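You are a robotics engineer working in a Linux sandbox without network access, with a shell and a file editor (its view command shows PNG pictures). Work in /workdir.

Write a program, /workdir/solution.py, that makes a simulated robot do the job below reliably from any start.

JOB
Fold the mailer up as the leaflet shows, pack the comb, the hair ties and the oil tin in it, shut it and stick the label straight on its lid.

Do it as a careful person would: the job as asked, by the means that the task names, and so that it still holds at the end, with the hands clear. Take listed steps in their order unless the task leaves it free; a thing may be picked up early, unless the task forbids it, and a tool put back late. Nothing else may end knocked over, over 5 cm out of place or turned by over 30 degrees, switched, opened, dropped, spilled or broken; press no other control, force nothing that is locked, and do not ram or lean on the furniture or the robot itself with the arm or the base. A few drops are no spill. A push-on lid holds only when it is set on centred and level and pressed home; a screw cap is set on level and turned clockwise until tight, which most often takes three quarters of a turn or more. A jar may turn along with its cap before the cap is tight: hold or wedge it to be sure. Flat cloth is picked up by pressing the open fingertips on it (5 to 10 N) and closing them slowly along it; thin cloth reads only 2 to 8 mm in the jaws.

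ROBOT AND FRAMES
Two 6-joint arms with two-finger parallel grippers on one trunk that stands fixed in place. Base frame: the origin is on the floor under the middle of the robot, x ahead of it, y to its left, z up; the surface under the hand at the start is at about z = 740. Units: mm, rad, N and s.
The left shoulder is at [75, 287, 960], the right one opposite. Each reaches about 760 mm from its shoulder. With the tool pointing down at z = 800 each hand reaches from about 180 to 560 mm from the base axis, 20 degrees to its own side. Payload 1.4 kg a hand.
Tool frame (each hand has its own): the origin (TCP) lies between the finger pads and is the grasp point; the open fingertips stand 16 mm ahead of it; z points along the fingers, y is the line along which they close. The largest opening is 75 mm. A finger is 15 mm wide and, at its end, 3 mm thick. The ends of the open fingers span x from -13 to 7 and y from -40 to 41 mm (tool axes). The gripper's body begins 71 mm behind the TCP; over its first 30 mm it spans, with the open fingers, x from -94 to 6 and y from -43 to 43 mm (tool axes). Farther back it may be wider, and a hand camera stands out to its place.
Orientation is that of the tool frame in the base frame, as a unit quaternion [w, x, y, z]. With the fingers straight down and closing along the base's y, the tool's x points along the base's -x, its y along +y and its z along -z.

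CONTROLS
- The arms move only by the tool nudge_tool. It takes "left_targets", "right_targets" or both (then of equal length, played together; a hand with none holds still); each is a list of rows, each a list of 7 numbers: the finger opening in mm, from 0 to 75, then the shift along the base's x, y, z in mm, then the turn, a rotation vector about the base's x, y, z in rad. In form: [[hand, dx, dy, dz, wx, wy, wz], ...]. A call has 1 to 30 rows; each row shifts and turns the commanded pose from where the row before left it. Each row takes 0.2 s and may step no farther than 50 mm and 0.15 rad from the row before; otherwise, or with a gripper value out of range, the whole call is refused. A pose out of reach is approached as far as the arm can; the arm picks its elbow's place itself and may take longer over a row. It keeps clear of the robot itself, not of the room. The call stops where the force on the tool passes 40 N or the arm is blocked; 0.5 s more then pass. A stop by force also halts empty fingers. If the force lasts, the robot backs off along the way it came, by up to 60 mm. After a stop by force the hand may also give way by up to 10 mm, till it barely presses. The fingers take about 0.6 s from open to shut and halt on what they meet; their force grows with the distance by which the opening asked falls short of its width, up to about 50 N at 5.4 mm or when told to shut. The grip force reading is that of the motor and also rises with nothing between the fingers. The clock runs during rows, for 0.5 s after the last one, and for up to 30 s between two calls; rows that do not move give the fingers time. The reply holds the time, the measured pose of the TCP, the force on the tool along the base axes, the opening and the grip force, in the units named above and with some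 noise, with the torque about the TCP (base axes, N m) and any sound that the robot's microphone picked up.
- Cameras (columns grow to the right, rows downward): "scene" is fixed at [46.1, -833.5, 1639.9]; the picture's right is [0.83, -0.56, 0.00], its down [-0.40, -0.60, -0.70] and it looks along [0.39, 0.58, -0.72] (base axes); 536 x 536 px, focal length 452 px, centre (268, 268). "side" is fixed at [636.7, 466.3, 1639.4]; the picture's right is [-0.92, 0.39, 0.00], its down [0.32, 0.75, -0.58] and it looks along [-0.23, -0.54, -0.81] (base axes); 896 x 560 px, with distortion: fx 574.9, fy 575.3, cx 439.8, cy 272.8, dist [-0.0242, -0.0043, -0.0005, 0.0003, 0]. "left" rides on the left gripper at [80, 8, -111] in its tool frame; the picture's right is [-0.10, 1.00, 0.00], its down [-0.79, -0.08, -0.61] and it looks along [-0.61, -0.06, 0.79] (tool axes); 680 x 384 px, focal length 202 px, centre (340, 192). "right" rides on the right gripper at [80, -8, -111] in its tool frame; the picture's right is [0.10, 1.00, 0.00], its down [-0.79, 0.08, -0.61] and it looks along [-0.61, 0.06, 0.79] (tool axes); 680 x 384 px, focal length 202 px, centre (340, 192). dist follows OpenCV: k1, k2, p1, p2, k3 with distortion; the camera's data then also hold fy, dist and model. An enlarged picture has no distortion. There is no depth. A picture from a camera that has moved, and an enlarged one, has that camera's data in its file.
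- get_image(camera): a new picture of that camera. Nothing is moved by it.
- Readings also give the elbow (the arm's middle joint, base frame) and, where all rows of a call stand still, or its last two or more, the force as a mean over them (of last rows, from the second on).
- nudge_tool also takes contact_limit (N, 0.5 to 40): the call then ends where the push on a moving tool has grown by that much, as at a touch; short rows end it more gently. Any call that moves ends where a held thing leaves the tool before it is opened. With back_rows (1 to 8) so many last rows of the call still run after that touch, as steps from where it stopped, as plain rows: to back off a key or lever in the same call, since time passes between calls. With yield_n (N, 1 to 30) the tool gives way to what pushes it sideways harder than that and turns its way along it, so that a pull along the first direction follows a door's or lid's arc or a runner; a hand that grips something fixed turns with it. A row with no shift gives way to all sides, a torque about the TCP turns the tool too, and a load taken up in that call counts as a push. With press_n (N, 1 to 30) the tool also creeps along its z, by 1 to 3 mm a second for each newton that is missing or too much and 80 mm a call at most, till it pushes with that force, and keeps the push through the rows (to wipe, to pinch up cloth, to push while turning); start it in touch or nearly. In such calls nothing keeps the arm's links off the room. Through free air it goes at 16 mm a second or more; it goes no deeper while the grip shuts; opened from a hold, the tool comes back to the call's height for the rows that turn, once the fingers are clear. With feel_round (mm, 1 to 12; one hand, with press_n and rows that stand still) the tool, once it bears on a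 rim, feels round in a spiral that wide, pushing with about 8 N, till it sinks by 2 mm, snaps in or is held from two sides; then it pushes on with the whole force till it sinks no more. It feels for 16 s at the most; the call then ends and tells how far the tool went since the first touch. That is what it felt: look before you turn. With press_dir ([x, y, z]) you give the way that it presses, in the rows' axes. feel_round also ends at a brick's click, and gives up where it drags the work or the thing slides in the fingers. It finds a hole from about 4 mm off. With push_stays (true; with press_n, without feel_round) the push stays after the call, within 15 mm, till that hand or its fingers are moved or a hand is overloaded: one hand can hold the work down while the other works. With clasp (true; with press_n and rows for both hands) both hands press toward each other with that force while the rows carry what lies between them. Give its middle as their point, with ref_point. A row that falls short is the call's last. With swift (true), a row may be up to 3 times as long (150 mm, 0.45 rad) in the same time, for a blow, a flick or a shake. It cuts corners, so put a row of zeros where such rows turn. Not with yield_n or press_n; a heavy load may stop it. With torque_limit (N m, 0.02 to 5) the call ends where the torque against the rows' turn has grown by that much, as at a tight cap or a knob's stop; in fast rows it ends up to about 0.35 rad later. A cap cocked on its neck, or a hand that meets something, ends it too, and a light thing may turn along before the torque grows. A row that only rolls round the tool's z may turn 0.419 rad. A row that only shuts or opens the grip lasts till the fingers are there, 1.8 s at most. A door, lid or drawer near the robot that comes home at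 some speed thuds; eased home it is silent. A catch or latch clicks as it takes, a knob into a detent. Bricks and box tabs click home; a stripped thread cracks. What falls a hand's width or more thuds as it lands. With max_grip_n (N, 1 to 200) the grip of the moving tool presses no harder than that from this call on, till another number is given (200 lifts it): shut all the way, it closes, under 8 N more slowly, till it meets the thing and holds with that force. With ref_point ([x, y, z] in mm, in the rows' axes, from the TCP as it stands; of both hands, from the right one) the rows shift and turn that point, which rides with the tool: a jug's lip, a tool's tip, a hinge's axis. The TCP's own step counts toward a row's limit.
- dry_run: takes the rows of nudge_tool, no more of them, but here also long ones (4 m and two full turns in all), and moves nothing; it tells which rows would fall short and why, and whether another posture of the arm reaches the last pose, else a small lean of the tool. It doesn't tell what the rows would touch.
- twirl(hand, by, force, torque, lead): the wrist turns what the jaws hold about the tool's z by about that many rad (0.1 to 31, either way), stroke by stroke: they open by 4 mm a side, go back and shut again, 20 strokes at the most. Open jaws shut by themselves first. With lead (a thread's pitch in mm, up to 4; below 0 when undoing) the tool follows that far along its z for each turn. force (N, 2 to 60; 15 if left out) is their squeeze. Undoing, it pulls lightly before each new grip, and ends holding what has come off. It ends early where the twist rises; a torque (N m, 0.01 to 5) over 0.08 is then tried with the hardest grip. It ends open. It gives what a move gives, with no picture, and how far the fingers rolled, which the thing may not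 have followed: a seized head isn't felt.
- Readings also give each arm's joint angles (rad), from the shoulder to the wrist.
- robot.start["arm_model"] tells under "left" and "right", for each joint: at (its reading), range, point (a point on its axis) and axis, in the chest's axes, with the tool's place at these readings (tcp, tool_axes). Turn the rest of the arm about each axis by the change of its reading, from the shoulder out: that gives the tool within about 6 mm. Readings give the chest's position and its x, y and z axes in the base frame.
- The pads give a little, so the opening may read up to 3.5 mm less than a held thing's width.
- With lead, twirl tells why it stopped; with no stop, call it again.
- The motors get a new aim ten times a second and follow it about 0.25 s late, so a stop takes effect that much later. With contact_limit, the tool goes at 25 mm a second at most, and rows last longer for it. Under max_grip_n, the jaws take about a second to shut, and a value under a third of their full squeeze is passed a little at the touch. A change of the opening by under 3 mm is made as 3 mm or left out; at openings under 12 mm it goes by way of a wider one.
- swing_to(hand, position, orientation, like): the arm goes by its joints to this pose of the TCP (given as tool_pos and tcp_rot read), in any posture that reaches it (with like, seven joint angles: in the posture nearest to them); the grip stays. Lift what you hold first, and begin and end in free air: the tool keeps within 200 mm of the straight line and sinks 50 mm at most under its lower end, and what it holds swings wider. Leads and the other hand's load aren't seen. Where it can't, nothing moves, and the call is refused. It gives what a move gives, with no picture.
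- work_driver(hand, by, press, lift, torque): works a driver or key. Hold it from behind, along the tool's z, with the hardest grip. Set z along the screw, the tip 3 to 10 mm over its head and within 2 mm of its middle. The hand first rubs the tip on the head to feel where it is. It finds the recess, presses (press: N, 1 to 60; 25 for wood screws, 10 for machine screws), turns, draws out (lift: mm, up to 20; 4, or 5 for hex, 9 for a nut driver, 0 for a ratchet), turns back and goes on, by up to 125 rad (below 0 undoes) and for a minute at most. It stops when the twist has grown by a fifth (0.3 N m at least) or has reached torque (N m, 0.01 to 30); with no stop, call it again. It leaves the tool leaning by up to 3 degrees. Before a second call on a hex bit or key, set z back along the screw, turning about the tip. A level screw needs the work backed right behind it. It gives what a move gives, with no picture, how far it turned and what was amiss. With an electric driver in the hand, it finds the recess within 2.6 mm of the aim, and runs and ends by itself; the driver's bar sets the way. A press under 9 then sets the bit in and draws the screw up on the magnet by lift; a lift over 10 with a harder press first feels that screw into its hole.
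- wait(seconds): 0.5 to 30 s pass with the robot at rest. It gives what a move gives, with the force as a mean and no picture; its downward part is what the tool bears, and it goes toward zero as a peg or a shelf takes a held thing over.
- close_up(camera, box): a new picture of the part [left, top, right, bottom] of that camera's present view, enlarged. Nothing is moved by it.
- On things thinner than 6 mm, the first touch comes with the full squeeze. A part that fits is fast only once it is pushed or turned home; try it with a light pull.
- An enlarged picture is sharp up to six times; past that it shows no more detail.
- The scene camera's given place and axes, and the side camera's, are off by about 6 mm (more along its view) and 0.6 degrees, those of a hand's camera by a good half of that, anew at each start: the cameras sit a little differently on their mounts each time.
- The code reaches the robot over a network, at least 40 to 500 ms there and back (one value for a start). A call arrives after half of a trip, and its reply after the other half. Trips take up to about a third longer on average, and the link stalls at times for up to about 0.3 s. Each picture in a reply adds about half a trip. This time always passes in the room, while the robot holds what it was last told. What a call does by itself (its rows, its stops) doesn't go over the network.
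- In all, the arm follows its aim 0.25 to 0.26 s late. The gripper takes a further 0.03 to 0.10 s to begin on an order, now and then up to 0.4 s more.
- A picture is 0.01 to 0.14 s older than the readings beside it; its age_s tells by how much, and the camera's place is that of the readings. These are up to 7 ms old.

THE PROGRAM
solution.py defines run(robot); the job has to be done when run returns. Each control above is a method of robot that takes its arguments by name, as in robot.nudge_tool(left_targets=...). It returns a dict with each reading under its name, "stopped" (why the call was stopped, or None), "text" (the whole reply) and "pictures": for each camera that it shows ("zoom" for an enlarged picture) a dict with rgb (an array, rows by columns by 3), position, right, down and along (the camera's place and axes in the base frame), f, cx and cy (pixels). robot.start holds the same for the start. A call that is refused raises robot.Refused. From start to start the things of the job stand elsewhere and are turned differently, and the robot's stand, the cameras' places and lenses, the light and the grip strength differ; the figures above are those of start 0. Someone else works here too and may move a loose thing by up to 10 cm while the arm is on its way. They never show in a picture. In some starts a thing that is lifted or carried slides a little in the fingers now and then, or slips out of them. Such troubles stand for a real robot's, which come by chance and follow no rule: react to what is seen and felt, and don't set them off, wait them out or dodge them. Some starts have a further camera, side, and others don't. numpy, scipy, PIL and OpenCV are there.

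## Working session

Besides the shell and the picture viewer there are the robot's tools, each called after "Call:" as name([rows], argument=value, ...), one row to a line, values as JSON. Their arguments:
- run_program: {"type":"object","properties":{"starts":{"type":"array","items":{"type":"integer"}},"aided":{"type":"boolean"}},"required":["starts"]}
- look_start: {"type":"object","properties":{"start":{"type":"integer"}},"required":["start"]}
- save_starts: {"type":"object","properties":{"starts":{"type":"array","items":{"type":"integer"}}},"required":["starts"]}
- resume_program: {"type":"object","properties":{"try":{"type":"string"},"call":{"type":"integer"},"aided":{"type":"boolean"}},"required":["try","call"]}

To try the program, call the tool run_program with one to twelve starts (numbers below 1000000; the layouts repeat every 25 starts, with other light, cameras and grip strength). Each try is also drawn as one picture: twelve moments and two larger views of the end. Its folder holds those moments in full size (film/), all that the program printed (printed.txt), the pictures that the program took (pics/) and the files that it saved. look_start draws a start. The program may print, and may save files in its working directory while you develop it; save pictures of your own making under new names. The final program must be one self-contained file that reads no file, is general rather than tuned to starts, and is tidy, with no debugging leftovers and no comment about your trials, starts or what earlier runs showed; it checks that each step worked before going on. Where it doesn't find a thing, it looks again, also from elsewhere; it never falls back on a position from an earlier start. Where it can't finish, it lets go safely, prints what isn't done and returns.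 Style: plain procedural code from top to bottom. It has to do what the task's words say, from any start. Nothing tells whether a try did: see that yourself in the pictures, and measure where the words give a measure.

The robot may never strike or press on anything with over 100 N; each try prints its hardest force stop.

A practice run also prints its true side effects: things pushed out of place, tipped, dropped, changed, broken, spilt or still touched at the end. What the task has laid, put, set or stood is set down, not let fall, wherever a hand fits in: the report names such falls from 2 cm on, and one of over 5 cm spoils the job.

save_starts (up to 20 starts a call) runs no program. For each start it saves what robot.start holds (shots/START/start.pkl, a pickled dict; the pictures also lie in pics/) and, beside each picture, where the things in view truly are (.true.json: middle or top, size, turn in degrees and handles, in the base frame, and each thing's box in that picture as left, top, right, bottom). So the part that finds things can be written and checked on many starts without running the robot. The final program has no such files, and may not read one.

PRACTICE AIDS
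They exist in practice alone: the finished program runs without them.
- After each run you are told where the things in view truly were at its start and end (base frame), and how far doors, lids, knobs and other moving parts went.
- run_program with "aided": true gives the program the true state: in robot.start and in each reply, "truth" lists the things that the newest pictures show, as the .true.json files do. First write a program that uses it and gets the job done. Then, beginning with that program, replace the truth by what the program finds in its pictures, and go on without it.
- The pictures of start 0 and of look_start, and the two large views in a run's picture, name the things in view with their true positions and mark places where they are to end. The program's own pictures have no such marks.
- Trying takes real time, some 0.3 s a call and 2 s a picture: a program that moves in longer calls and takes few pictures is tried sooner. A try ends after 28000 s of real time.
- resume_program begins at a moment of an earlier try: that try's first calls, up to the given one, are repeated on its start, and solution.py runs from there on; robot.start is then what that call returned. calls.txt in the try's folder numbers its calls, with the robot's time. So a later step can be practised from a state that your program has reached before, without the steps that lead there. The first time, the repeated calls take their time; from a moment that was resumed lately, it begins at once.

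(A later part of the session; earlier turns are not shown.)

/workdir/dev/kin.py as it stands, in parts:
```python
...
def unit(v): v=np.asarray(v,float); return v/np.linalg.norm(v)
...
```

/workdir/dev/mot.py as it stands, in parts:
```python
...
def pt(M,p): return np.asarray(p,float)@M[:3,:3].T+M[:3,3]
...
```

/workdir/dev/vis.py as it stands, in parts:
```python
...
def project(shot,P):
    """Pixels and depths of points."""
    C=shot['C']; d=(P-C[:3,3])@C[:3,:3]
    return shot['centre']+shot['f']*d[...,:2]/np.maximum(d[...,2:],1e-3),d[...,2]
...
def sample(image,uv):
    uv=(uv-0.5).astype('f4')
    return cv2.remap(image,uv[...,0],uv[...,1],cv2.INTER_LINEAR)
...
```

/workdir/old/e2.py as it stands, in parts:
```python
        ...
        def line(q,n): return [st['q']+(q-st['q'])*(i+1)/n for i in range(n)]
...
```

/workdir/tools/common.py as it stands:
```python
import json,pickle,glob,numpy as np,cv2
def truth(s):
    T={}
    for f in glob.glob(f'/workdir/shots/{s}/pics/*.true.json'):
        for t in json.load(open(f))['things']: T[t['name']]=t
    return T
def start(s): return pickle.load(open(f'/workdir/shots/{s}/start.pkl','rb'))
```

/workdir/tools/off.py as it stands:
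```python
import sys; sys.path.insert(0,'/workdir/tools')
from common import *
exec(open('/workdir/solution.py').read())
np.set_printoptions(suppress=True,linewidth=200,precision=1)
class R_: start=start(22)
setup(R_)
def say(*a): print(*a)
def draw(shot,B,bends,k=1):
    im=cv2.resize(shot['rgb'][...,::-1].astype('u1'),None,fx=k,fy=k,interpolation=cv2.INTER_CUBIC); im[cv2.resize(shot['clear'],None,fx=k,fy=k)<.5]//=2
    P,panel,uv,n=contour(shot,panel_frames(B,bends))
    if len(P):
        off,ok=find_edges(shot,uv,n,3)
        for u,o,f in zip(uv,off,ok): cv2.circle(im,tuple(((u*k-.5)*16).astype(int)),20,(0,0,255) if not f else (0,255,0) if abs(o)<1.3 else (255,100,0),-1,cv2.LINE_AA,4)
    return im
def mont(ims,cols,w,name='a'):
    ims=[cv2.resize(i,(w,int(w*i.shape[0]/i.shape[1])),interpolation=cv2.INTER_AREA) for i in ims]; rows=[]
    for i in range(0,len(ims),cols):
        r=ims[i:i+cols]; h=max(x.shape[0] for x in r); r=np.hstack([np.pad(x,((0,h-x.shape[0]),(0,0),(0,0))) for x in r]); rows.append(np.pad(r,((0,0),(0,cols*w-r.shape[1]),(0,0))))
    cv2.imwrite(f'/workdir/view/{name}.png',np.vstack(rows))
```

Call:
run_program(starts=[109,123,108,122,113,105], aided=true)

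```text
start 109: the program ran to its end; ended at 835 s after 599 calls; force stops 0; side effects: kit box front is still touched; picture: runs/074_start109/film.png
truly, at the start (base frame, mm): mailer middle [404.0, -16.0, 741.0], turned 54.0 degrees; comb middle [534.0, 287.0, 748.0], turned 29.0 degrees; mailer inside top [401.0, -14.0, 743.0], turned 54.0 degrees; hair ties middle [685.0, 111.0, 748.0], turned -109.0 degrees; oil tin middle [349.0, 300.0, 749.0], turned -69.0 degrees; label middle [373.0, -297.0, 815.0], turned -101.0 degrees; mailer right lid wing middle [324.0, 182.0, 741.0], turned to 0.0 degrees (shut 90.0, open 0.0); mailer right back ear middle [404.0, 135.0, 741.0], turned to 0.0 degrees (shut 90.0, open 0.0); mailer lid middle [258.0, 92.0, 741.0], turned to -0.0 degrees (shut 90.0, open 0.0); mailer left back ear middle [260.0, -60.0, 741.0], turned to 0.0 degrees (shut 90.0, open 0.0); mailer back wall middle [331.0, 39.0, 741.0], turned to -0.0 degrees (shut 90.0, open 0.0); mailer left outer wall middle [327.0, -121.0, 741.0], turned to -0.0 degrees (shut 90.0, open 0.0); mailer left wall top middle [305.0, -150.0, 741.0], turned to 0.0 degrees (shut 90.0, open 0.0); mailer tuck flap middle [189.0, 143.0, 741.0], turned to -0.0 degrees (shut 90.0, open 0.0); mailer right outer wall middle [482.0, 89.0, 741.0], turned to -0.0 degrees (shut 90.0, open 0.0); mailer left lid wing middle [192.0, 3.0, 741.0], turned to 0.0 degrees (shut 90.0, open 0.0)
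truly, at the end (base frame, mm): mailer middle [363.0, 131.0, 742.0], turned -91.0 degrees; comb middle [555.0, 448.0, 748.0], turned 9.0 degrees; mailer inside top [367.0, 131.0, 743.0], turned -91.0 degrees; hair ties middle [350.0, 450.0, 748.0], turned 9.0 degrees; oil tin middle [441.0, 450.0, 749.0], turned -57.0 degrees; label middle [373.0, -297.0, 815.0], turned -101.0 degrees; mailer left front ear middle [298.0, 253.0, 772.0], turned to -13.8 degrees (shut 90.0, open 0.0); mailer front wall middle [303.0, 132.0, 774.0], turned to 87.9 degrees (shut 90.0, open 0.0); mailer left outer wall middle [365.0, 262.0, 742.0], turned to 0.3 degrees (shut 90.0, open 0.0); mailer left wall top middle [365.0, 298.0, 742.0], turned to -0.1 degrees (shut 90.0, open 0.0); mailer back wall middle [431.0, 130.0, 773.0], turned to 74.2 degrees (shut 90.0, open 0.0); mailer left back ear middle [437.0, 251.0, 770.0], turned to -11.5 degrees (shut 90.0, open 0.0); mailer right front ear middle [327.0, 41.0, 774.0], turned to 99.0 degrees (shut 90.0, open 0.0); mailer left inner wall middle [366.0, 333.0, 742.0], turned to -0.0 degrees (shut 90.0, open 0.0); mailer left lid wing middle [453.0, 241.0, 861.0], turned to 8.7 degrees (shut 90.0, open 0.0); mailer lid middle [455.0, 130.0, 859.0], turned to 0.1 degrees (shut 90.0, open 0.0)
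truly, parts that move: mailer right lid wing turns from 90 (shut) to 0 (open) degrees: 0 at the start, 0 to 1.3 on the way, 0.9 at the end; mailer right back ear turns from 90 (shut) to 0 (open) degrees: 0 at the start, -25.7 to 153.6 on the way, 91.7 at the end; mailer lid turns from 90 (shut) to 0 (open) degrees: -0 at the start, -0 to 5.7 on the way, 0.1 at the end; mailer left back ear turns from 90 (shut) to 0 (open) degrees: 0 at the start, -25.7 to 0.2 on the way, -11.5 at the end; mailer back wall turns from 90 (shut) to 0 (open) degrees: -0 at the start, -0 to 146.9 on the way, 74.2 at the end; mailer left outer wall turns from 90 (shut) to 0 (open) degrees: -0 at the start, -0 to 0.5 on the way, 0.3 at the end; mailer left wall top turns from 90 (shut) to 0 (open) degrees: 0 at the start, -0.1 to 0.1 on the way, -0.1 at the end; mailer tuck flap turns from 90 (shut) to 0 (open) degrees: -0 at the start, -1.7 to 0.3 on the way, -1.3 at the end

start 123: the program ran to its end; ended at 613 s after 438 calls; force stops 0; side effects: none; picture: runs/074_start123/film.png
truly, at the start (base frame, mm): mailer middle [361.0, 25.0, 741.0], turned -91.0 degrees; comb middle [789.0, 334.0, 748.0], turned -163.0 degrees; mailer inside top [365.0, 25.0, 743.0], turned -91.0 degrees; hair ties middle [533.0, 404.0, 748.0], turned -148.0 degrees; oil tin middle [710.0, 162.0, 749.0], turned 39.0 degrees; label middle [629.0, -254.0, 815.0], turned -55.0 degrees; mailer right outer wall middle [358.0, -106.0, 741.0], turned to -0.0 degrees (shut 90.0, open 0.0); mailer right front ear middle [268.0, -94.0, 741.0], turned to -0.0 degrees (shut 90.0, open 0.0); mailer right wall top middle [358.0, -142.0, 741.0], turned to 0.0 degrees (shut 90.0, open 0.0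); mailer right inner wall middle [357.0, -177.0, 741.0], turned to 0.0 degrees (shut 90.0, open 0.0); mailer left inner wall middle [366.0, 227.0, 741.0], turned to 0.0 degrees (shut 90.0, open 0.0); mailer front wall middle [270.0, 27.0, 741.0], turned to -0.0 degrees (shut 90.0, open 0.0); mailer left wall top middle [365.0, 192.0, 741.0], turned to 0.0 degrees (shut 90.0, open 0.0); mailer right back ear middle [449.0, -98.0, 741.0], turned to 0.0 degrees (shut 90.0, open 0.0); mailer left outer wall middle [364.0, 156.0, 741.0], turned to -0.0 degrees (shut 90.0, open 0.0); mailer left front ear middle [274.0, 148.0, 741.0], turned to -0.0 degrees (shut 90.0, open 0.0)
truly, at the end (base frame, mm): mailer middle [375.0, 73.0, 741.0], turned -49.0 degrees; comb middle [567.0, 460.0, 748.0], turned -169.0 degrees; mailer inside top [378.0, 75.0, 743.0], turned -49.0 degrees; hair ties middle [350.0, 455.0, 748.0], turned -170.0 degrees; oil tin middle [439.0, 456.0, 749.0], turned 56.0 degrees; label middle [629.0, -254.0, 815.0], turned -55.0 degrees; mailer back wall middle [444.0, 133.0, 742.0], turned to 0.0 degrees (shut 90.0, open 0.0); mailer right back ear middle [523.0, 41.0, 742.0], turned to 0.0 degrees (shut 90.0, open 0.0); mailer right outer wall middle [462.0, -26.0, 742.0], turned to 0.1 degrees (shut 90.0, open 0.0); mailer front wall middle [317.0, 22.0, 768.0], turned to 54.6 degrees (shut 90.0, open 0.0); mailer right wall top middle [486.0, -53.0, 742.0], turned to -0.0 degrees (shut 90.0, open 0.0); mailer right front ear middle [398.0, -69.0, 767.0], turned to 0.3 degrees (shut 90.0, open 0.0); mailer lid middle [512.0, 193.0, 742.0], turned to -0.0 degrees (shut 90.0, open 0.0); mailer right lid wing middle [586.0, 109.0, 742.0], turned to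 0.1 degrees (shut 90.0, open 0.0); mailer right inner wall middle [509.0, -79.0, 742.0], turned to -0.0 degrees (shut 90.0, open 0.0); mailer left back ear middle [363.0, 223.0, 742.0], turned to 0.1 degrees (shut 90.0, open 0.0)
truly, parts that move: mailer right outer wall turns from 90 (shut) to 0 (open) degrees: -0 at the start, -0 to 0.2 on the way, 0.1 at the end; mailer right front ear turns from 90 (shut) to 0 (open) degrees: -0 at the start, -0.2 to 0.7 on the way, 0.3 at the end; mailer right wall top turns from 90 (shut) to 0 (open) degrees: 0 at the start, 0 to 0.1 on the way, -0 at the end; mailer right inner wall turns from 90 (shut) to 0 (open) degrees: 0 at the start, 0 to 0 on the way, -0 at the end; mailer left inner wall turns from 90 (shut) to 0 (open) degrees: 0 at the start, 0 to 0 on the way, -0 at the end; mailer front wall turns from 90 (shut) to 0 (open) degrees: -0 at the start, -0 to 97.6 on the way, 54.6 at the end; mailer left wall top turns from 90 (shut) to 0 (open) degrees: 0 at the start, 0 to 0 on the way, -0 at the end; mailer right back ear turns from 90 (shut) to 0 (open) degrees: 0 at the start, 0 to 0 on the way, 0 at the end

start 108: the program ran to its end; ended at 613 s after 367 calls; force stops 0; side effects: none; picture: runs/074_start108/film.png
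truly, at the start (base frame, mm): mailer middle [292.0, -73.0, 741.0], turned -53.0 degrees; comb middle [252.0, 272.0, 748.0], turned -11.0 degrees; mailer inside top [296.0, -70.0, 743.0], turned -53.0 degrees; hair ties middle [445.0, 343.0, 748.0], turned -72.0 degrees; oil tin middle [319.0, 370.0, 749.0], turned 65.0 degrees; label middle [487.0, -290.0, 815.0], turned -102.0 degrees; mailer left lid wing middle [371.0, 126.0, 741.0], turned to 0.0 degrees (shut 90.0, open 0.0); label feeder middle [529.0, -299.0, 777.0], turned -102.0 degrees; mailer left back ear middle [291.0, 79.0, 741.0], turned to 0.0 degrees (shut 90.0, open 0.0); mailer tuck flap middle [506.0, 89.0, 741.0], turned to -0.0 degrees (shut 90.0, open 0.0); mailer right inner wall middle [414.0, -234.0, 741.0], turned to 0.0 degrees (shut 90.0, open 0.0); mailer right front ear middle [293.0, -224.0, 741.0], turned to -0.0 degrees (shut 90.0, open 0.0); mailer lid middle [437.0, 37.0, 741.0], turned to -0.0 degrees (shut 90.0, open 0.0); mailer right wall top middle [393.0, -206.0, 741.0], turned to 0.0 degrees (shut 90.0, open 0.0); mailer left inner wall middle [171.0, 89.0, 741.0], turned to 0.0 degrees (shut 90.0, open 0.0); mailer left wall top middle [192.0, 61.0, 741.0], turned to 0.0 degrees (shut 90.0, open 0.0)
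truly, at the end (base frame, mm): mailer middle [342.0, 62.0, 741.0], turned -51.0 degrees; comb middle [547.0, 457.0, 748.0], turned 10.0 degrees; mailer inside top [345.0, 64.0, 743.0], turned -51.0 degrees; hair ties middle [308.0, 452.0, 748.0], turned 61.0 degrees; oil tin middle [400.0, 455.0, 749.0], turned 70.0 degrees; label middle [487.0, -290.0, 815.0], turned -102.0 degrees; mailer left lid wing middle [319.0, 186.0, 865.0], turned to 9.5 degrees (shut 90.0, open 0.0); mailer tuck flap middle [394.0, 104.0, 950.0], turned to -1.0 degrees (shut 90.0, open 0.0); mailer lid middle [391.0, 102.0, 864.0], turned to 0.1 degrees (shut 90.0, open 0.0); mailer front wall middle [295.0, 24.0, 774.0], turned to 88.4 degrees (shut 90.0, open 0.0); mailer left back ear middle [318.0, 197.0, 772.0], turned to -13.9 degrees (shut 90.0, open 0.0); mailer left front ear middle [214.0, 114.0, 772.0], turned to -15.0 degrees (shut 90.0, open 0.0); mailer back wall middle [389.0, 100.0, 774.0], turned to 87.7 degrees (shut 90.0, open 0.0); mailer right lid wing middle [461.0, 15.0, 864.0], turned to 1.3 degrees (shut 90.0, open 0.0); mailer left outer wall middle [259.0, 164.0, 742.0], turned to 0.2 degrees (shut 90.0, open 0.0); mailer right front ear middle [366.0, -74.0, 772.0], turned to -15.0 degrees (shut 90.0, open 0.0)
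truly, parts that move: mailer left lid wing turns from 90 (shut) to 0 (open) degrees: 0 at the start, 0 to 22.1 on the way, 9.5 at the end; mailer left back ear turns from 90 (shut) to 0 (open) degrees: 0 at the start, -28.9 to 0.9 on the way, -13.9 at the end; mailer tuck flap turns from 90 (shut) to 0 (open) degrees: -0 at the start, -1.2 to -0 on the way, -1 at the end; mailer right inner wall turns from 90 (shut) to 0 (open) degrees: 0 at the start, 0 to 1.3 on the way, 0.4 at the end; mailer right front ear turns from 90 (shut) to 0 (open) degrees: -0 at the start, -31.8 to 0.1 on the way, -15 at the end; mailer lid turns from 90 (shut) to 0 (open) degrees: -0 at the start, -0 to 3.7 on the way, 0.1 at the end; mailer right wall top turns from 90 (shut) to 0 (open) degrees: 0 at the start, -0.4 to 6.3 on the way, -0.4 at the end; mailer left inner wall turns from 90 (shut) to 0 (open) degrees: 0 at the start, 0 to 0.1 on the way, 0.1 at the end

start 122: the program ran to its end; ended at 680 s after 393 calls; force stops 0; side effects: kit box front is still touched; kit box right inner is still touched; picture: runs/074_start122/film.png
truly, at the start (base frame, mm): mailer middle [313.0, -4.0, 741.0], turned -68.0 degrees; comb middle [619.0, 320.0, 748.0], turned 14.0 degrees; mailer inside top [317.0, -2.0, 743.0], turned -68.0 degrees; hair ties middle [435.0, 397.0, 748.0], turned 43.0 degrees; oil tin middle [360.0, 240.0, 749.0], turned -49.0 degrees; label middle [412.0, -304.0, 815.0], turned -96.0 degrees; mailer front wall middle [228.0, -37.0, 741.0], turned to 0.0 degrees (shut 90.0, open 0.0); mailer left back ear middle [352.0, 142.0, 741.0], turned to 0.0 degrees (shut 90.0, open 0.0); mailer left inner wall middle [239.0, 184.0, 741.0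], turned to 0.0 degrees (shut 90.0, open 0.0); mailer left wall top middle [252.0, 152.0, 741.0], turned to 0.0 degrees (shut 90.0, open 0.0); mailer left lid wing middle [442.0, 167.0, 741.0], turned to 0.0 degrees (shut 90.0, open 0.0); mailer left outer wall middle [265.0, 118.0, 741.0], turned to -0.0 degrees (shut 90.0, open 0.0); mailer right front ear middle [274.0, -149.0, 741.0], turned to -0.0 degrees (shut 90.0, open 0.0); mailer left front ear middle [185.0, 76.0, 741.0], turned to -0.0 degrees (shut 90.0, open 0.0); mailer right outer wall middle [362.0, -125.0, 741.0], turned to -0.0 degrees (shut 90.0, open 0.0); mailer back wall middle [399.0, 30.0, 741.0], turned to -0.0 degrees (shut 90.0, open 0.0)
truly, at the end (base frame, mm): mailer middle [365.0, 143.0, 742.0], turned -89.0 degrees; comb middle [559.0, 442.0, 748.0], turned 9.0 degrees; mailer inside top [369.0, 143.0, 743.0], turned -89.0 degrees; hair ties middle [352.0, 446.0, 748.0], turned 9.0 degrees; oil tin middle [441.0, 469.0, 749.0], turned -29.0 degrees; label middle [412.0, -304.0, 815.0], turned -96.0 degrees; mailer right inner wall middle [367.0, 43.0, 810.0], turned to 63.4 degrees (shut 90.0, open 0.0); mailer right front ear middle [333.0, 47.0, 774.0], turned to 89.2 degrees (shut 90.0, open 0.0); mailer left front ear middle [297.0, 263.0, 772.0], turned to -13.1 degrees (shut 90.0, open 0.0); mailer right wall top middle [368.0, 11.0, 800.0], turned to 46.9 degrees (shut 90.0, open 0.0); mailer front wall middle [305.0, 142.0, 774.0], turned to 87.4 degrees (shut 90.0, open 0.0); mailer right outer wall middle [368.0, 27.0, 769.0], turned to 57.1 degrees (shut 90.0, open 0.0); mailer right back ear middle [401.0, 48.0, 773.0], turned to 87.6 degrees (shut 90.0, open 0.0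); mailer left outer wall middle [363.0, 274.0, 742.0], turned to 0.1 degrees (shut 90.0, open 0.0); mailer right lid wing middle [429.0, 33.0, 865.0], turned to 1.2 degrees (shut 90.0, open 0.0); mailer left wall top middle [362.0, 310.0, 742.0], turned to 0.5 degrees (shut 90.0, open 0.0)
truly, parts that move: mailer front wall turns from 90 (shut) to 0 (open) degrees: 0 at the start, 0 to 148.6 on the way, 87.4 at the end; mailer left back ear turns from 90 (shut) to 0 (open) degrees: 0 at the start, -27.8 to 0.2 on the way, -12.3 at the end; mailer left inner wall turns from 90 (shut) to 0 (open) degrees: 0 at the start, 0 to 0.4 on the way, 0.4 at the end; mailer left wall top turns from 90 (shut) to 0 (open) degrees: 0 at the start, 0 to 0.8 on the way, 0.5 at the end; mailer left lid wing turns from 90 (shut) to 0 (open) degrees: 0 at the start, 0 to 22.2 on the way, 9.6 at the end; mailer left outer wall turns from 90 (shut) to 0 (open) degrees: -0 at the start, -0 to 6 on the way, 0.1 at the end; mailer right front ear turns from 90 (shut) to 0 (open) degrees: -0 at the start, -28.5 to 153.6 on the way, 89.2 at the end; mailer left front ear turns from 90 (shut) to 0 (open) degrees: -0 at the start, -28.5 to -0 on the way, -13.1 at the end

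start 113: the program ran to its end; ended at 777 s after 433 calls; force stops 0; side effects: kit box front is still touched; picture: runs/074_start113/film.png
truly, at the start (base frame, mm): mailer middle [308.0, 137.0, 741.0], turned -122.0 degrees; comb middle [667.0, 275.0, 748.0], turned -27.0 degrees; mailer inside top [311.0, 135.0, 743.0], turned -122.0 degrees; hair ties middle [625.0, 391.0, 748.0], turned 176.0 degrees; oil tin middle [351.0, 429.0, 749.0], turned -60.0 degrees; label middle [506.0, -213.0, 815.0], turned -126.0 degrees; mailer right outer wall middle [237.0, 26.0, 741.0], turned to -0.0 degrees (shut 90.0, open 0.0); mailer right wall top middle [218.0, -4.0, 741.0], turned to 0.0 degrees (shut 90.0, open 0.0); mailer right back ear middle [319.0, -14.0, 741.0], turned to 0.0 degrees (shut 90.0, open 0.0); mailer right inner wall middle [199.0, -34.0, 741.0], turned to 0.0 degrees (shut 90.0, open 0.0); mailer right front ear middle [166.0, 83.0, 741.0], turned to -0.0 degrees (shut 90.0, open 0.0); mailer left front ear middle [297.0, 288.0, 741.0], turned to -0.0 degrees (shut 90.0, open 0.0); mailer back wall middle [385.0, 88.0, 741.0], turned to -0.0 degrees (shut 90.0, open 0.0); mailer right lid wing middle [401.0, -55.0, 741.0], turned to 0.0 degrees (shut 90.0, open 0.0); mailer front wall middle [231.0, 186.0, 741.0], turned to 0.0 degrees (shut 90.0, open 0.0); mailer left outer wall middle [378.0, 247.0, 741.0], turned to -0.0 degrees (shut 90.0, open 0.0)
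truly, at the end (base frame, mm): mailer middle [357.0, 191.0, 742.0], turned -87.0 degrees; comb middle [549.0, 449.0, 748.0], turned 10.0 degrees; mailer inside top [361.0, 192.0, 743.0], turned -87.0 degrees; hair ties middle [322.0, 461.0, 748.0], turned -153.0 degrees; oil tin middle [423.0, 452.0, 749.0], turned -72.0 degrees; label middle [506.0, -213.0, 815.0], turned -126.0 degrees; mailer right inner wall middle [362.0, 84.0, 811.0], turned to 62.6 degrees (shut 90.0, open 0.0); mailer left front ear middle [284.0, 308.0, 772.0], turned to -14.3 degrees (shut 90.0, open 0.0); mailer front wall middle [297.0, 188.0, 774.0], turned to 88.6 degrees (shut 90.0, open 0.0); mailer right front ear middle [328.0, 94.0, 774.0], turned to 88.5 degrees (shut 90.0, open 0.0); mailer right wall top middle [364.0, 54.0, 797.0], turned to 45.4 degrees (shut 90.0, open 0.0); mailer right outer wall middle [363.0, 73.0, 768.0], turned to 51.7 degrees (shut 90.0, open 0.0); mailer right lid wing middle [425.0, 84.0, 865.0], turned to 0.8 degrees (shut 90.0, open 0.0); mailer right back ear middle [396.0, 98.0, 774.0], turned to 88.0 degrees (shut 90.0, open 0.0); mailer left outer wall middle [349.0, 322.0, 742.0], turned to 0.2 degrees (shut 90.0, open 0.0); mailer left wall top middle [348.0, 358.0, 742.0], turned to 0.6 degrees (shut 90.0, open 0.0)
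truly, parts that move: mailer right outer wall turns from 90 (shut) to 0 (open) degrees: -0 at the start, -0 to 90.4 on the way, 51.7 at the end; mailer right wall top turns from 90 (shut) to 0 (open) degrees: 0 at the start, -0.3 to 86.1 on the way, 45.4 at the end; mailer right back ear turns from 90 (shut) to 0 (open) degrees: 0 at the start, -27.9 to 148.6 on the way, 88 at the end; mailer right inner wall turns from 90 (shut) to 0 (open) degrees: 0 at the start, 0 to 105 on the way, 62.6 at the end; mailer right front ear turns from 90 (shut) to 0 (open) degrees: -0 at the start, -30.2 to 149.6 on the way, 88.5 at the end; mailer left front ear turns from 90 (shut) to 0 (open) degrees: -0 at the start, -30.2 to 0.1 on the way, -14.3 at the end; mailer back wall turns from 90 (shut) to 0 (open) degrees: -0 at the start, -0.1 to 148.1 on the way, 91 at the end; mailer right lid wing turns from 90 (shut) to 0 (open) degrees: 0 at the start, 0 to 1.2 on the way, 0.8 at the end

start 105: the program ran to its end; ended at 862 s after 515 calls; force stops 0; side effects: kit box front is still touched; kit box right inner is still touched; picture: runs/074_start105/film.png
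truly, at the start (base frame, mm): mailer middle [359.0, -80.0, 741.0], turned -79.0 degrees; comb middle [708.0, 198.0, 748.0], turned 70.0 degrees; mailer inside top [363.0, -80.0, 743.0], turned -79.0 degrees; hair ties middle [546.0, 173.0, 748.0], turned -138.0 degrees; oil tin middle [555.0, 290.0, 749.0], turned -173.0 degrees; label middle [570.0, -483.0, 815.0], turned -78.0 degrees; mailer right outer wall middle [384.0, -209.0, 741.0], turned to -0.0 degrees (shut 90.0, open 0.0); mailer right front ear middle [293.0, -216.0, 741.0], turned to -0.0 degrees (shut 90.0, open 0.0); mailer right wall top middle [390.0, -244.0, 741.0], turned to 0.0 degrees (shut 90.0, open 0.0); mailer right inner wall middle [397.0, -279.0, 741.0], turned to 0.0 degrees (shut 90.0, open 0.0); mailer front wall middle [269.0, -98.0, 741.0], turned to 0.0 degrees (shut 90.0, open 0.0); mailer right back ear middle [470.0, -182.0, 741.0], turned to 0.0 degrees (shut 90.0, open 0.0); mailer back wall middle [449.0, -63.0, 741.0], turned to -0.0 degrees (shut 90.0, open 0.0); mailer right lid wing middle [559.0, -155.0, 741.0], turned to 0.0 degrees (shut 90.0, open 0.0); mailer left front ear middle [247.0, 22.0, 741.0], turned to -0.0 degrees (shut 90.0, open 0.0); mailer left outer wall middle [334.0, 48.0, 741.0], turned to -0.0 degrees (shut 90.0, open 0.0)
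truly, at the end (base frame, mm): mailer middle [360.0, 131.0, 742.0], turned -90.0 degrees; comb middle [555.0, 443.0, 748.0], turned 9.0 degrees; mailer inside top [364.0, 131.0, 743.0], turned -90.0 degrees; hair ties middle [333.0, 448.0, 748.0], turned -146.0 degrees; oil tin middle [434.0, 444.0, 749.0], turned -163.0 degrees; label middle [570.0, -483.0, 815.0], turned -78.0 degrees; mailer right inner wall middle [360.0, 27.0, 812.0], turned to 66.1 degrees (shut 90.0, open 0.0); mailer left front ear middle [293.0, 251.0, 772.0], turned to -14.9 degrees (shut 90.0, open 0.0); mailer right front ear middle [326.0, 35.0, 774.0], turned to 89.2 degrees (shut 90.0, open 0.0); mailer right wall top middle [360.0, -4.0, 799.0], turned to 40.7 degrees (shut 90.0, open 0.0); mailer front wall middle [299.0, 131.0, 774.0], turned to 87.6 degrees (shut 90.0, open 0.0); mailer right outer wall middle [360.0, 14.0, 768.0], turned to 55.5 degrees (shut 90.0, open 0.0); mailer right back ear middle [395.0, 35.0, 775.0], turned to 87.9 degrees (shut 90.0, open 0.0); mailer left outer wall middle [360.0, 262.0, 742.0], turned to 0.2 degrees (shut 90.0, open 0.0); mailer right lid wing middle [428.0, 20.0, 864.0], turned to 0.8 degrees (shut 90.0, open 0.0); mailer left wall top middle [360.0, 298.0, 742.0], turned to 0.7 degrees (shut 90.0, open 0.0)
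truly, parts that move: mailer right outer wall turns from 90 (shut) to 0 (open) degrees: -0 at the start, -0.1 to 90.4 on the way, 55.5 at the end; mailer right front ear turns from 90 (shut) to 0 (open) degrees: -0 at the start, -31.3 to 150.8 on the way, 89.2 at the end; mailer right wall top turns from 90 (shut) to 0 (open) degrees: 0 at the start, -0.1 to 70.9 on the way, 40.7 at the end; mailer right inner wall turns from 90 (shut) to 0 (open) degrees: 0 at the start, 0 to 111.3 on the way, 66.1 at the end; mailer front wall turns from 90 (shut) to 0 (open) degrees: 0 at the start, 0 to 149.2 on the way, 87.6 at the end; mailer right back ear turns from 90 (shut) to 0 (open) degrees: 0 at the start, -20.2 to 148.8 on the way, 87.9 at the end; mailer back wall turns from 90 (shut) to 0 (open) degrees: -0 at the start, -0.9 to 144.9 on the way, 90.3 at the end; mailer right lid wing turns from 90 (shut) to 0 (open) degrees: 0 at the start, 0 to 1.2 on the way, 0.8 at the end
```

```bash
cd /workdir; python3 tools/log.py 074; python3 tools/log.py 074_start123 'MARK the front' | tail -8; python3 tools/log.py 074_start108 'MARK the back'
```

```text
== 074_start105
|0/0 finding th |67/98 putting go |147/225 front wall {163 s0.06 err -63,-4,21} |351/539 back wall {424 s0.64 err 0,0,0} |428/677 right ears |472/784 right side {515/860 FAILED the right side the right side does not lock ['<lambda>', 'roll_side', 'insist']}
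== 074_start108
|0/0 finding th |69/105 putting go |155/242 front wall |253/430 back wall {285 s0.62 err -1,-1,0} {289 s0.60 err -1,-1,0} {311 s0.63 err 1,-1,0} {315 s0.61 err 1,-1,0} {336 s0.61 err 1,-1,0} {340 s0.60 err 0,-1,0} {345 s0.61 err 0,-2,0} {349 s0.59 err 0,-2,0} {354 s0.60 err 0,-2,0} {358 s0.59 err 0,-2,0} {363 s0.59 err 0,-2,0} {367 s0.59 err 0,-2,0} {367/609 FAILED the back wall the mailer is not to be seen ['raise_back', 'bend', 'look', 'insist']}
== 074_start109
|0/0 finding th |71/90 putting go |178/219 front wall {195 s0.09 err -61,33,-18} {216 s0.11 err -61,34,-18} |369/459 back wall |447/584 right ears {599/831 FAILED the right ears the right front ear will not stay in ['<lambda>', 'fold_ears', 'insist']}
== 074_start113
|0/0 finding th |69/106 putting go |125/197 front wall |239/395 back wall {267/446 STOPPED stopped in row 10 (right hand): the arm was } {268/448 STOPPED stopped in row 4 (right hand): the arm was b} {269/450 STOPPED stopped in row 4 (right hand): the arm was b} {284 s0.13 err -40,-5,-9} |337/572 right ears |380/681 right side {410/742 TEXT ["right hand out of reach, approached as far as} {415/757 TEXT ['left hand out of reach, approached as far as } {418/761 TEXT ['left hand out of reach, approached as far as } {433/775 FAILED the right side the right side does not lock ['<lambda>', 'roll_side', 'insist']}
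== 074_start122
|0/0 finding th |69/99 putting go |121/179 front wall |220/345 back wall {246 s0.63 err -1,1,0} |302/486 right ears |345/592 right side {377/662 STOPPED stopped in row 28 (left hand): the arm was b} {386/673 STOPPED stopped in row 1 (right hand): the held thin} {393/678 FAILED the right side the right side does not lock ['<lambda>', 'roll_side', 'insist']}
== 074_start123
|0/0 finding th |69/89 putting go {145/198 STOPPED stopped in row 5 (left hand): the held thing} |171/231 front wall {325/438 TEXT ["left hand out of reach, approached as far as } {438/612 FAILED the front wall the front wall will not stand ['raise_front', 'insist']}
407/559 slow l [-1 -95 2] e [-1 -6 -2] F [-1 -2 9] w 48.6 o [-3 -4 0] B [0 -5 0] fw=5
409/571 rolled l [-1 -83 22] e [-1 -2 1] F [-2 -2 14] w 48.1 o [-3 -5 0] B [0 -5 0] fw=49
415/576 LOOK37 scrilesi r8 n615 s0.93 b1.0 mv [-1 -5 1] err [0 0 0] front 25(0)/24
422/585 anchor l [47 39 0] e [-3 -1 -3] F [0 1 21] w 0.0 o [-3 -5 0] B [0 0 0] fw=24
428/592 under r [77 -121 16] e [-1 -3 -2] F [0 -3 2] w 0.0 o [-3 -1 -3] B [1 0 0] fw=24
429/596 pushed r [79 -56 54] e [1 -5 -4] F [0 -6 2] w 0.0 o [-4 -1 -4] B [1 0 0] fw=97
438/612 LOOK40 scrilesi r8 n860 s0.93 b0.9 mv [0 0 0] err [0 0 0] front 54(0)/55
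438/612 FAILED the front wall the front wall will not stand ['raise_front', 'insist']
== 074_start108
253/430 MARK the back wall cpu 15 14:07:56
259/442 LOOK16 scrilesi r8 n587 s0.84 b0.9 mv [0 0 0] err [0 -1 0] frontE+ -0(1)/-15 frontE- -0(0)/-15
261/448 wall r [57 -61 42] e [-1 0 0] F [1 -1 3] w 2.6 o [-1 -3 1] B [0 1 0] fw=88 lfe=-15 rfe=-15
262/450 dragged r [59 -62 42] e [1 -1 -1] F [-1 -3 -1] w 2.6 o [-1 -3 1] B [3 0 -1] fw=88 lfe=-15 rfe=-15
266/450 LOOK17 scrilesi r8 n539 s0.83 b0.9 mv [3 -1 -1] err [0 -1 0] frontE+ -0(1)/-15 frontE- 0(1)/-15
267/454 tipped r [68 -58 53] e [4 1 -1] F [-1 -2 -1] w 2.6 o [-1 -3 1] B [2 3 0] fw=87 lfe=-15 rfe=-15 row=3
269/460 round l [-117 193 43] e [2 0 2] F [-1 1 1] w 40.5 o [3 2 -1] B [2 3 0] fw=87 rfe=-15 row=3
271/466 down l [-118 188 31] e [-1 -2 -1] F [-1 0 1] w 2.6 o [1 -3 0] B [0 -1 0] bw=2 fw=90 llw=22 lid=3 rfe=-15
279/474 LOOK18 scrilesi r8 n483 s0.67 b0.9 mv [1 -2 0] err [0 0 0] frontE- -0(1)/-15
281/481 anchor r [-56 10 -7] e [2 -10 -10] F [0 -1 24] w 0.0 o [1 -4 -1] B [1 1 0] bw=6 fw=89 lfe=-15 llw=22
285/481 LOOK19 scrilesi r8 n432 s0.62 b0.9 mv [0 0 0] err [-1 -1 0] frontE- -0(1)/-15
289/481 LOOK20 scrilesi r55 n417 s0.60 b1.0 mv [0 0 0] err [-1 -1 0] frontE- -0(1)/-15
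291/499 raised l [-123 56 133] e [-3 1 -3] F [1 6 0] w 2.7 o [2 -10 -10] B [1 1 0] bw=88 fw=89 lfe=-15 llw=2 lid=3
294/506 let go l [-178 138 109] e [2 0 -1] F [1 -1 -2] w 29.6 o [1 -10 -10] B [1 1 0] bw=44 fw=89 lfe=-15 llw=7
300/510 LOOK21 scrilesi r8 n500 s0.69 b0.9 mv [1 -1 0] err [1 -1 0] back 43(0)/43 frontE- -0(1)/-15
305/517 LOOK22 scrilesi r8 n631 s0.69 b0.9 mv [0 0 0] err [1 -1 0] frontE+ -0(1)/-15
307/524 anchor r [197 -9 -3] e [-2 -1 -6] F [1 0 26] w 57.9 o [1 0 0] B [-1 1 0] llw=7 rfe=-15
311/524 LOOK23 scrilesi r8 n486 s0.63 b0.9 mv [0 0 0] err [1 -1 0] frontE+ -1(1)/-15
315/524 LOOK24 scrilesi r55 n460 s0.61 b0.9 mv [0 0 0] err [1 -1 0] frontE+ -1(1)/-15
317/538 TEXT ['the left forearm leant on something, up to 10 N']
317/538 under l [15 129 43] e [-5 25 11] F [-3 -1 3] w 0.0 o [-2 -1 -6] B [2 1 0] bw=41 llw=10 rfe=-15 row=3 rwt=6
318/544 TEXT ['the left forearm leant on something, up to 10 N']
318/544 pushed l [17 20 41] e [-3 2 -1] F [-1 3 3] w 0.0 o [-2 -1 -6] B [-1 1 0] bw=137 fw=88 lbe=-2 rbe=-2 rfe=-15
319/546 press l [16 19 35] e [-4 3 -4] F [-2 2 11] w 0.0 o [-2 -1 -6] B [-1 1 0] bw=141 fw=88 lbe=-9 rbe=-9 rfe=-15
325/555 press 17 l [15 15 29] e [-5 -1 -10] F [1 1 12] w 0.0 o [-1 -1 -7] B [-1 1 0] bw=148 fw=88 lbe=-28 rbe=-28 rfe=-15
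327/570 held l [16 14 30] e [-4 1 -5] F [-2 3 10] w 0.0 o [-1 -1 -7] B [-1 1 0] bw=148 fw=88 lbe=-29 rbe=-29 rfe=-15
332/582 done l [-149 141 181] e [1 1 1] F [1 0 -1] w 0.0 o [2 3 1] B [-1 1 0] lbe=-14 llw=10 rbe=-14 rfe=-15
336/582 LOOK25 scrilesi r8 n629 s0.61 b0.9 mv [0 0 0] err [1 -1 0] back 88(0) frontE+ -0(1)/-15 backE+ -0(1)/-14 backE- -0(1)/-14
340/582 LOOK26 scrilesi r55 n616 s0.60 b0.9 mv [0 0 0] err [0 -1 0] back 88(0) frontE+ -0(1)/-15 backE+ -0(1)/-14 backE- -0(1)/-14
345/591 LOOK27 scrilesi r8 n641 s0.61 b0.9 mv [-15 -3 1] err [0 -2 0] back 88(0)/88 frontE+ 0(1)/-15 frontE- 0(1)/-15 backE- -0(1)/-14
349/591 LOOK28 scrilesi r55 n622 s0.59 b1.0 mv [-15 -3 1] err [0 -2 0] back 88(0)/88 frontE+ 0(1)/-15 frontE- -0(1)/-15 backE- -0(1)/-14
354/599 LOOK29 scrilesi r8 n582 s0.60 b0.9 mv [-15 -3 1] err [0 -2 0] back 88(0) frontE+ 0(1)/-15 backE+ -0(1)/-14 backE- -0(1)/-14
358/599 LOOK30 scrilesi r55 n573 s0.59 b0.9 mv [-15 -3 1] err [0 -2 0] back 88(0) frontE+ 0(1)/-15 backE+ -0(1)/-14 backE- -0(1)/-14
363/609 LOOK31 scrilesi r8 n571 s0.59 b0.9 mv [-15 -3 1] err [0 -2 0] back 88(0)/88 frontE+ -0(1)/-15 frontE- -0(1)/-15 backE- -0(1)/-14
367/609 LOOK32 scrilesi r55 n560 s0.59 b1.0 mv [-15 -3 1] err [0 -2 0] back 88(1)/88 frontE+ -0(1)/-15 frontE- -0(1)/-15 backE- -0(1)/-14
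367/609 FAILED the back wall the mailer is not to be seen ['raise_back', 'bend', 'look', 'insist']
```

```bash
cd /workdir && for s in 105 113 122; do python3 tools/log.py 074_start$s 'MARK the right side' | sed 's/ lfe=-1[0-9]//; s/ lbe=-1[0-9]//; s/ llw=[0-9]*//; s/ rfe=[89][0-9]//; s/ rbe=[89][0-9]//'; done
```

```text
== 074_start105
472/784 MARK the right side cpu 28 14:16:51
473/788 tipped l [-64 -60 49] e [0 1 2] F [1 2 1] w 2.6 o [0 1 3] B [-1 3 0] bw=76 fw=89 lbe=-8 low=6
475/796 under r [222 -22 17] e [2 2 -1] F [2 -2 2] w 12.0 o [-2 2 2] B [-3 3 0] bw=76 fw=88 lbe=-8 low=6
476/797 down r [221 -21 17] e [0 3 -1] F [2 -1 2] w 12.0 o [-4 -1 0] B [-3 2 0] bw=76 fw=88 lbe=-7 riw=6 row=11 rwt=6
480/797 LOOK46 scrilesi r8 n599 s0.83 b1.2 mv [-4 1 0] err [0 -1 0] outer+ 11(0)/11 top+ 6(3)/6 inner+ 6(3)/6
482/810 curled r [92 -23 48] e [7 3 -1] F [0 -1 4] w 66.4 o [-4 0 0] B [0 1 0] fw=88 riw=71 row=90 rwt=55
487/823 nudged l [-116 55 135] e [0 0 0] F [0 3 0] w 0.0 o [8 2 -5] B [2 -1 1] fw=88 lbe=-7 riw=71 row=88 rwt=58
491/823 LOOK47 scrilesi r8 n790 s0.82 b1.1 mv [1 -1 1] err [-1 0 0] back 91(0) top+ 65(2)/58 inner+ 66(3)/71
492/827 a r [79 -18 47] e [1 2 -1] F [3 -2 0] w 45.4 o [0 1 0] B [0 2 2] bw=90 fw=88 lbe=-7 riw=70 row=90 rwt=55
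494/831 squeezed r [85 -19 45] e [-7 1 9] F [-2 0 1] w 8.5 o [-1 2 0] B [-12 3 1] fw=88 lbe=-7 riw=111 row=90 rwt=69
498/838 slid 13 r [99 -31 5] e [4 -11 -23] F [-1 0 6] w 9.2 o [-1 2 -1] B [1 -2 0] bw=91 fw=87 lbe=-7 riw=109 row=90 rwt=71
505/848 LOOK48 scrilesi r8 n629 s0.77 b1.1 mv [1 -1 0] err [0 0 0] top+ 78(3)/71 inner+ 102(3)/109
507/854 wall l [-60 -61 40] e [-2 -1 -2] F [-2 -1 4] w 2.6 o [-3 -1 0] B [0 1 0] bw=90 fw=88 riw=109 row=90 rwt=71
510/859 open r [92 -30 4] e [-6 0 -1] F [-1 0 2] w 26.4 o [-2 0 -2] B [0 1 0] bw=90 fw=88 riw=105 row=89 rwt=65
511/860 up r [94 -29 80] e [-4 2 0] F [0 0 0] w 26.4 o [-2 -1 -2] B [0 2 0] fw=88 riw=66 row=58 rwt=41
515/860 LOOK49 scrilesi r8 n779 s0.74 b1.1 mv [0 2 0] err [0 -1 0] outer+ 56(0)/56 top+ 53(3)/41 inner+ 135(3)/66
515/860 FAILED the right side the right side does not lock ['<lambda>', 'roll_side', 'insist']
== 074_start113
380/681 MARK the right side cpu 23 14:14:56
381/685 tipped l [-65 -60 48] e [-1 -1 1] F [2 -2 3] w 2.5 o [0 -1 1] B [-1 1 0] bw=78 fw=89 low=6
383/693 under r [222 -25 16] e [2 -1 -1] F [1 -1 2] w 11.8 o [-3 0 1] B [-3 1 0] bw=78 fw=88 low=6
384/694 down r [220 -24 17] e [0 0 -1] F [3 -1 2] w 11.8 o [-5 0 0] B [-3 1 -1] bw=78 fw=88 riw=6 row=11 rwt=7
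388/694 LOOK35 scrilesi r8 n849 s0.85 b1.0 mv [-3 0 0] err [-1 -1 1] outer+ 10(0)/11 top+ 7(3)/7 inner+ 7(3)/6
390/707 curled r [93 -25 48] e [8 1 -1] F [1 0 3] w 65.4 o [-5 0 -1] B [1 1 -1] fw=88 riw=60 row=90 rwt=66
396/723 nudged l [-116 58 135] e [0 3 0] F [-1 3 0] w 0.0 o [9 0 -5] B [1 1 0] fw=88 riw=60 row=90 rwt=70
400/723 LOOK36 scrilesi r8 n878 s0.86 b1.0 mv [0 0 1] err [0 -1 0] back 91(0) backE+ 82(1)/90 top+ 64(3)/70
401/727 a r [79 -20 48] e [1 0 0] F [3 -3 0] w 45.0 o [0 3 -1] B [0 3 2] fw=88 riw=57 row=90 rwt=69
403/731 squeezed r [82 -20 44] e [-10 0 8] F [-3 0 2] w 11.5 o [-2 4 -1] B [-13 3 2] fw=88 lid=2 riw=98 row=90 rwt=73
410/742 TEXT ["right hand out of reach, approached as far as the arm can: row 1 (row 1: the arm would meet the robot's body; short by 4.0 mm and 0.0 rad)"]
411/744 slid 20 r [84 -21 14] e [-11 -1 -1] F [1 -2 15] w 14.6 o [-2 4 0] B [-13 3 2] fw=88 riw=101 row=90 rwt=72
415/757 TEXT ['left hand out of reach, approached as far as the arm can: row 5 (row 5: the arm would meet the other arm; short by 5.0 mm and 0.07 rad)']
416/759 RESYNC 6.0
418/761 TEXT ['left hand out of reach, approached as far as the arm can: row 1 (row 1: the arm would meet the other arm; short by 7.0 mm and 0.052 rad)']
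423/762 LOOK37 scrilesi r8 n741 s0.86 b1.0 mv [-15 3 2] err [0 -1 0] backE+ 81(2)/90 top+ 78(3)/70
425/768 wall l [-61 -61 46] e [-3 -1 4] F [1 0 4] w 2.5 o [-6 1 3] B [-1 0 0] bw=91 fw=89 riw=105 row=90 rwt=70
428/774 open r [89 -24 17] e [-9 3 3] F [0 0 2] w 25.7 o [-4 -1 3] B [-1 1 1] bw=91 fw=89 riw=96 row=89 rwt=68
429/775 up r [90 -23 97] e [-8 4 8] F [1 0 -1] w 25.7 o [-4 -1 3] B [-1 1 1] fw=89 riw=63 row=52 rwt=45
433/775 LOOK38 scrilesi r8 n765 s0.72 b1.1 mv [-2 1 2] err [-2 -1 0] backE+ 81(1)/88 outer+ 51(0)/52 top+ 58(3)/45 inner+ 128(3)/63
433/775 FAILED the right side the right side does not lock ['<lambda>', 'roll_side', 'insist']
== 074_start122
345/592 MARK the right side cpu 21 14:13:05
346/595 tipped l [-66 -61 48] e [-3 0 0] F [1 1 0] w 2.5 o [-2 -1 4] B [-5 3 0] bw=79 fw=88 low=6
348/602 under r [222 -25 16] e [1 -1 -1] F [2 -2 2] w 12.0 o [-4 0 1] B [-7 3 0] bw=79 fw=88 low=6
349/604 down r [221 -24 17] e [1 -1 -1] F [2 -1 2] w 12.0 o [-5 -2 -1] B [-6 1 0] bw=79 fw=88 riw=5 row=11 rwt=6
353/604 LOOK31 scrilesi r8 n580 s0.77 b1.0 mv [-5 -1 0] err [0 -2 0] outer+ 11(0)/11 top+ 6(3)/6 inner+ 5(3)/5
355/617 curled r [92 -28 45] e [8 -2 -4] F [1 0 3] w 65.5 o [-6 -3 -1] B [0 2 0] fw=88 riw=60 row=90 rwt=68
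360/632 nudged l [-114 57 136] e [2 2 1] F [-1 4 0] w 0.0 o [7 -2 -6] B [2 1 0] fw=88 riw=59 row=89 rwt=70
364/632 LOOK32 scrilesi r8 n878 s0.85 b0.8 mv [2 0 1] err [0 -1 1] back 91(0) backE+ 83(1)/90 inner+ 66(3)/59
365/635 a r [78 -21 48] e [1 -1 0] F [3 -1 0] w 45.0 o [1 2 0] B [0 5 1] fw=88 riw=56 row=90 rwt=69
367/639 squeezed r [81 -19 47] e [-11 1 11] F [-2 1 2] w 12.5 o [1 3 0] B [-15 6 2] fw=88 lid=2 riw=87 row=90 rwt=81
374/651 slid 20 r [84 -25 -1] e [-11 -5 -16] F [-2 1 14] w 19.8 o [0 3 0] B [-11 4 1] fw=85 riw=95 row=89 rwt=76
377/662 STOPPED stopped in row 28 (left hand): the arm was blocked (arm near the other arm); the commanded
382/664 LOOK33 scrilesi r8 n657 s0.84 b0.9 mv [-11 3 2] err [0 -2 1] backE+ 82(1)/90 inner+ 102(3)/96
384/670 wall l [-59 -59 48] e [-1 2 6] F [-1 -1 6] w 2.5 o [-3 6 2] B [1 6 -1] bw=91 fw=87 riw=97 row=89 rwt=74
386/673 STOPPED stopped in row 1 (right hand): the held thing left the tool; the commanded pose is now the
388/677 open r [95 -25 2] e [1 6 3] F [0 3 1] w 25.8 o [0 1 5] B [1 6 -1] bw=91 fw=87 riw=107 row=90 rwt=70
389/678 up r [95 -33 72] e [1 -2 -2] F [0 -1 -1] w 26.0 o [0 2 5] B [1 6 -1] fw=87 riw=64 row=78 rwt=47
393/678 LOOK34 scrilesi r8 n838 s0.78 b0.9 mv [1 4 0] err [0 -1 1] backE+ 80(1)/88 outer+ 57(0)/57 top+ 90(8)/47 inner+ 97(8)/63
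393/678 FAILED the right side the right side does not lock ['<lambda>', 'roll_side', 'insist']
```

```bash
cd /workdir && cat > /tmp/t.py <<'E'
exec(open('/workdir/tools/off.py').read())
import glob
run='runs/074_start122'
f=open(run+'/looks.pkl','rb'); Ls=[]
while 1:
    try: Ls.append(pickle.load(f))
    except EOFError: break
J_=[json.load(open(p))|{'p':p[:-4]+'png'} for p in sorted(glob.glob(run+'/pics/*.json'))]
print(len(J_),Ls[-1]['npic'],list(J_[5]))
def pic(s): 
    c=[j for j in J_ if abs(j['f']-s['f'])<.06 and abs(j['cx']-s['centre'][0])<.06 and abs(j['cy']-s['centre'][1])<.06]; return c
ims=[]
for L in Ls[:14]:
    for s in L['shots']:
        for sg in (1,-1):
            P=pt(L['B'],(91*sg,0,3)); uv,d=project(s,P); res=s['f']/d; v=unit(s['C'][:3,3]-P)
            if res>1.6 and v[2]>.75 and (uv>30).all() and (uv<s['size']-30).all() and len(pic(s))==1:
                g=np.dstack(np.meshgrid(np.arange(82,104,.1)*sg,np.arange(-50,50,.1),3)); im=cv2.imread(pic(s)[0]['p'])
                o=sample(im,project(s,pt(L['B'],g))[0])
                for x in range(85,104,5): cv2.line(o,((x-82)*10,0),((x-82)*10,60),(255,0,0))
                ims.append((res*v[2],o))
ims.sort(key=lambda a:-a[0]); print(len(ims),[round(a[0],1) for a in ims]); cv2.imwrite('view/a.png',np.hstack([a[1] for a in ims[:7]]))
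E
python3 /tmp/t.py
```

```text
208 204 ['position', 'right', 'down', 'along', 'f', 'cx', 'cy', 'age_s', 'p']
0 []Traceback (most recent call last):
  File "/tmp/t.py", line 22, in <module>
    ims.sort(key=lambda a:-a[0]); print(len(ims),[round(a[0],1) for a in ims]); cv2.imwrite('view/a.png',np.hstack([a[1] for a in ims[:7]]))
                                                                                                         ~~~~~~~~~^^^^^^^^^^^^^^^^^^^^^^^^^
    return _nx.concatenate(arrs, 1, dtype=dtype, casting=casting)
           ~~~~~~~~~~~~~~~^^^^^^^^^^^^^^^^^^^^^^^^^^^^^^^^^^^^^^^
ValueError: need at least one array to concatenate
```

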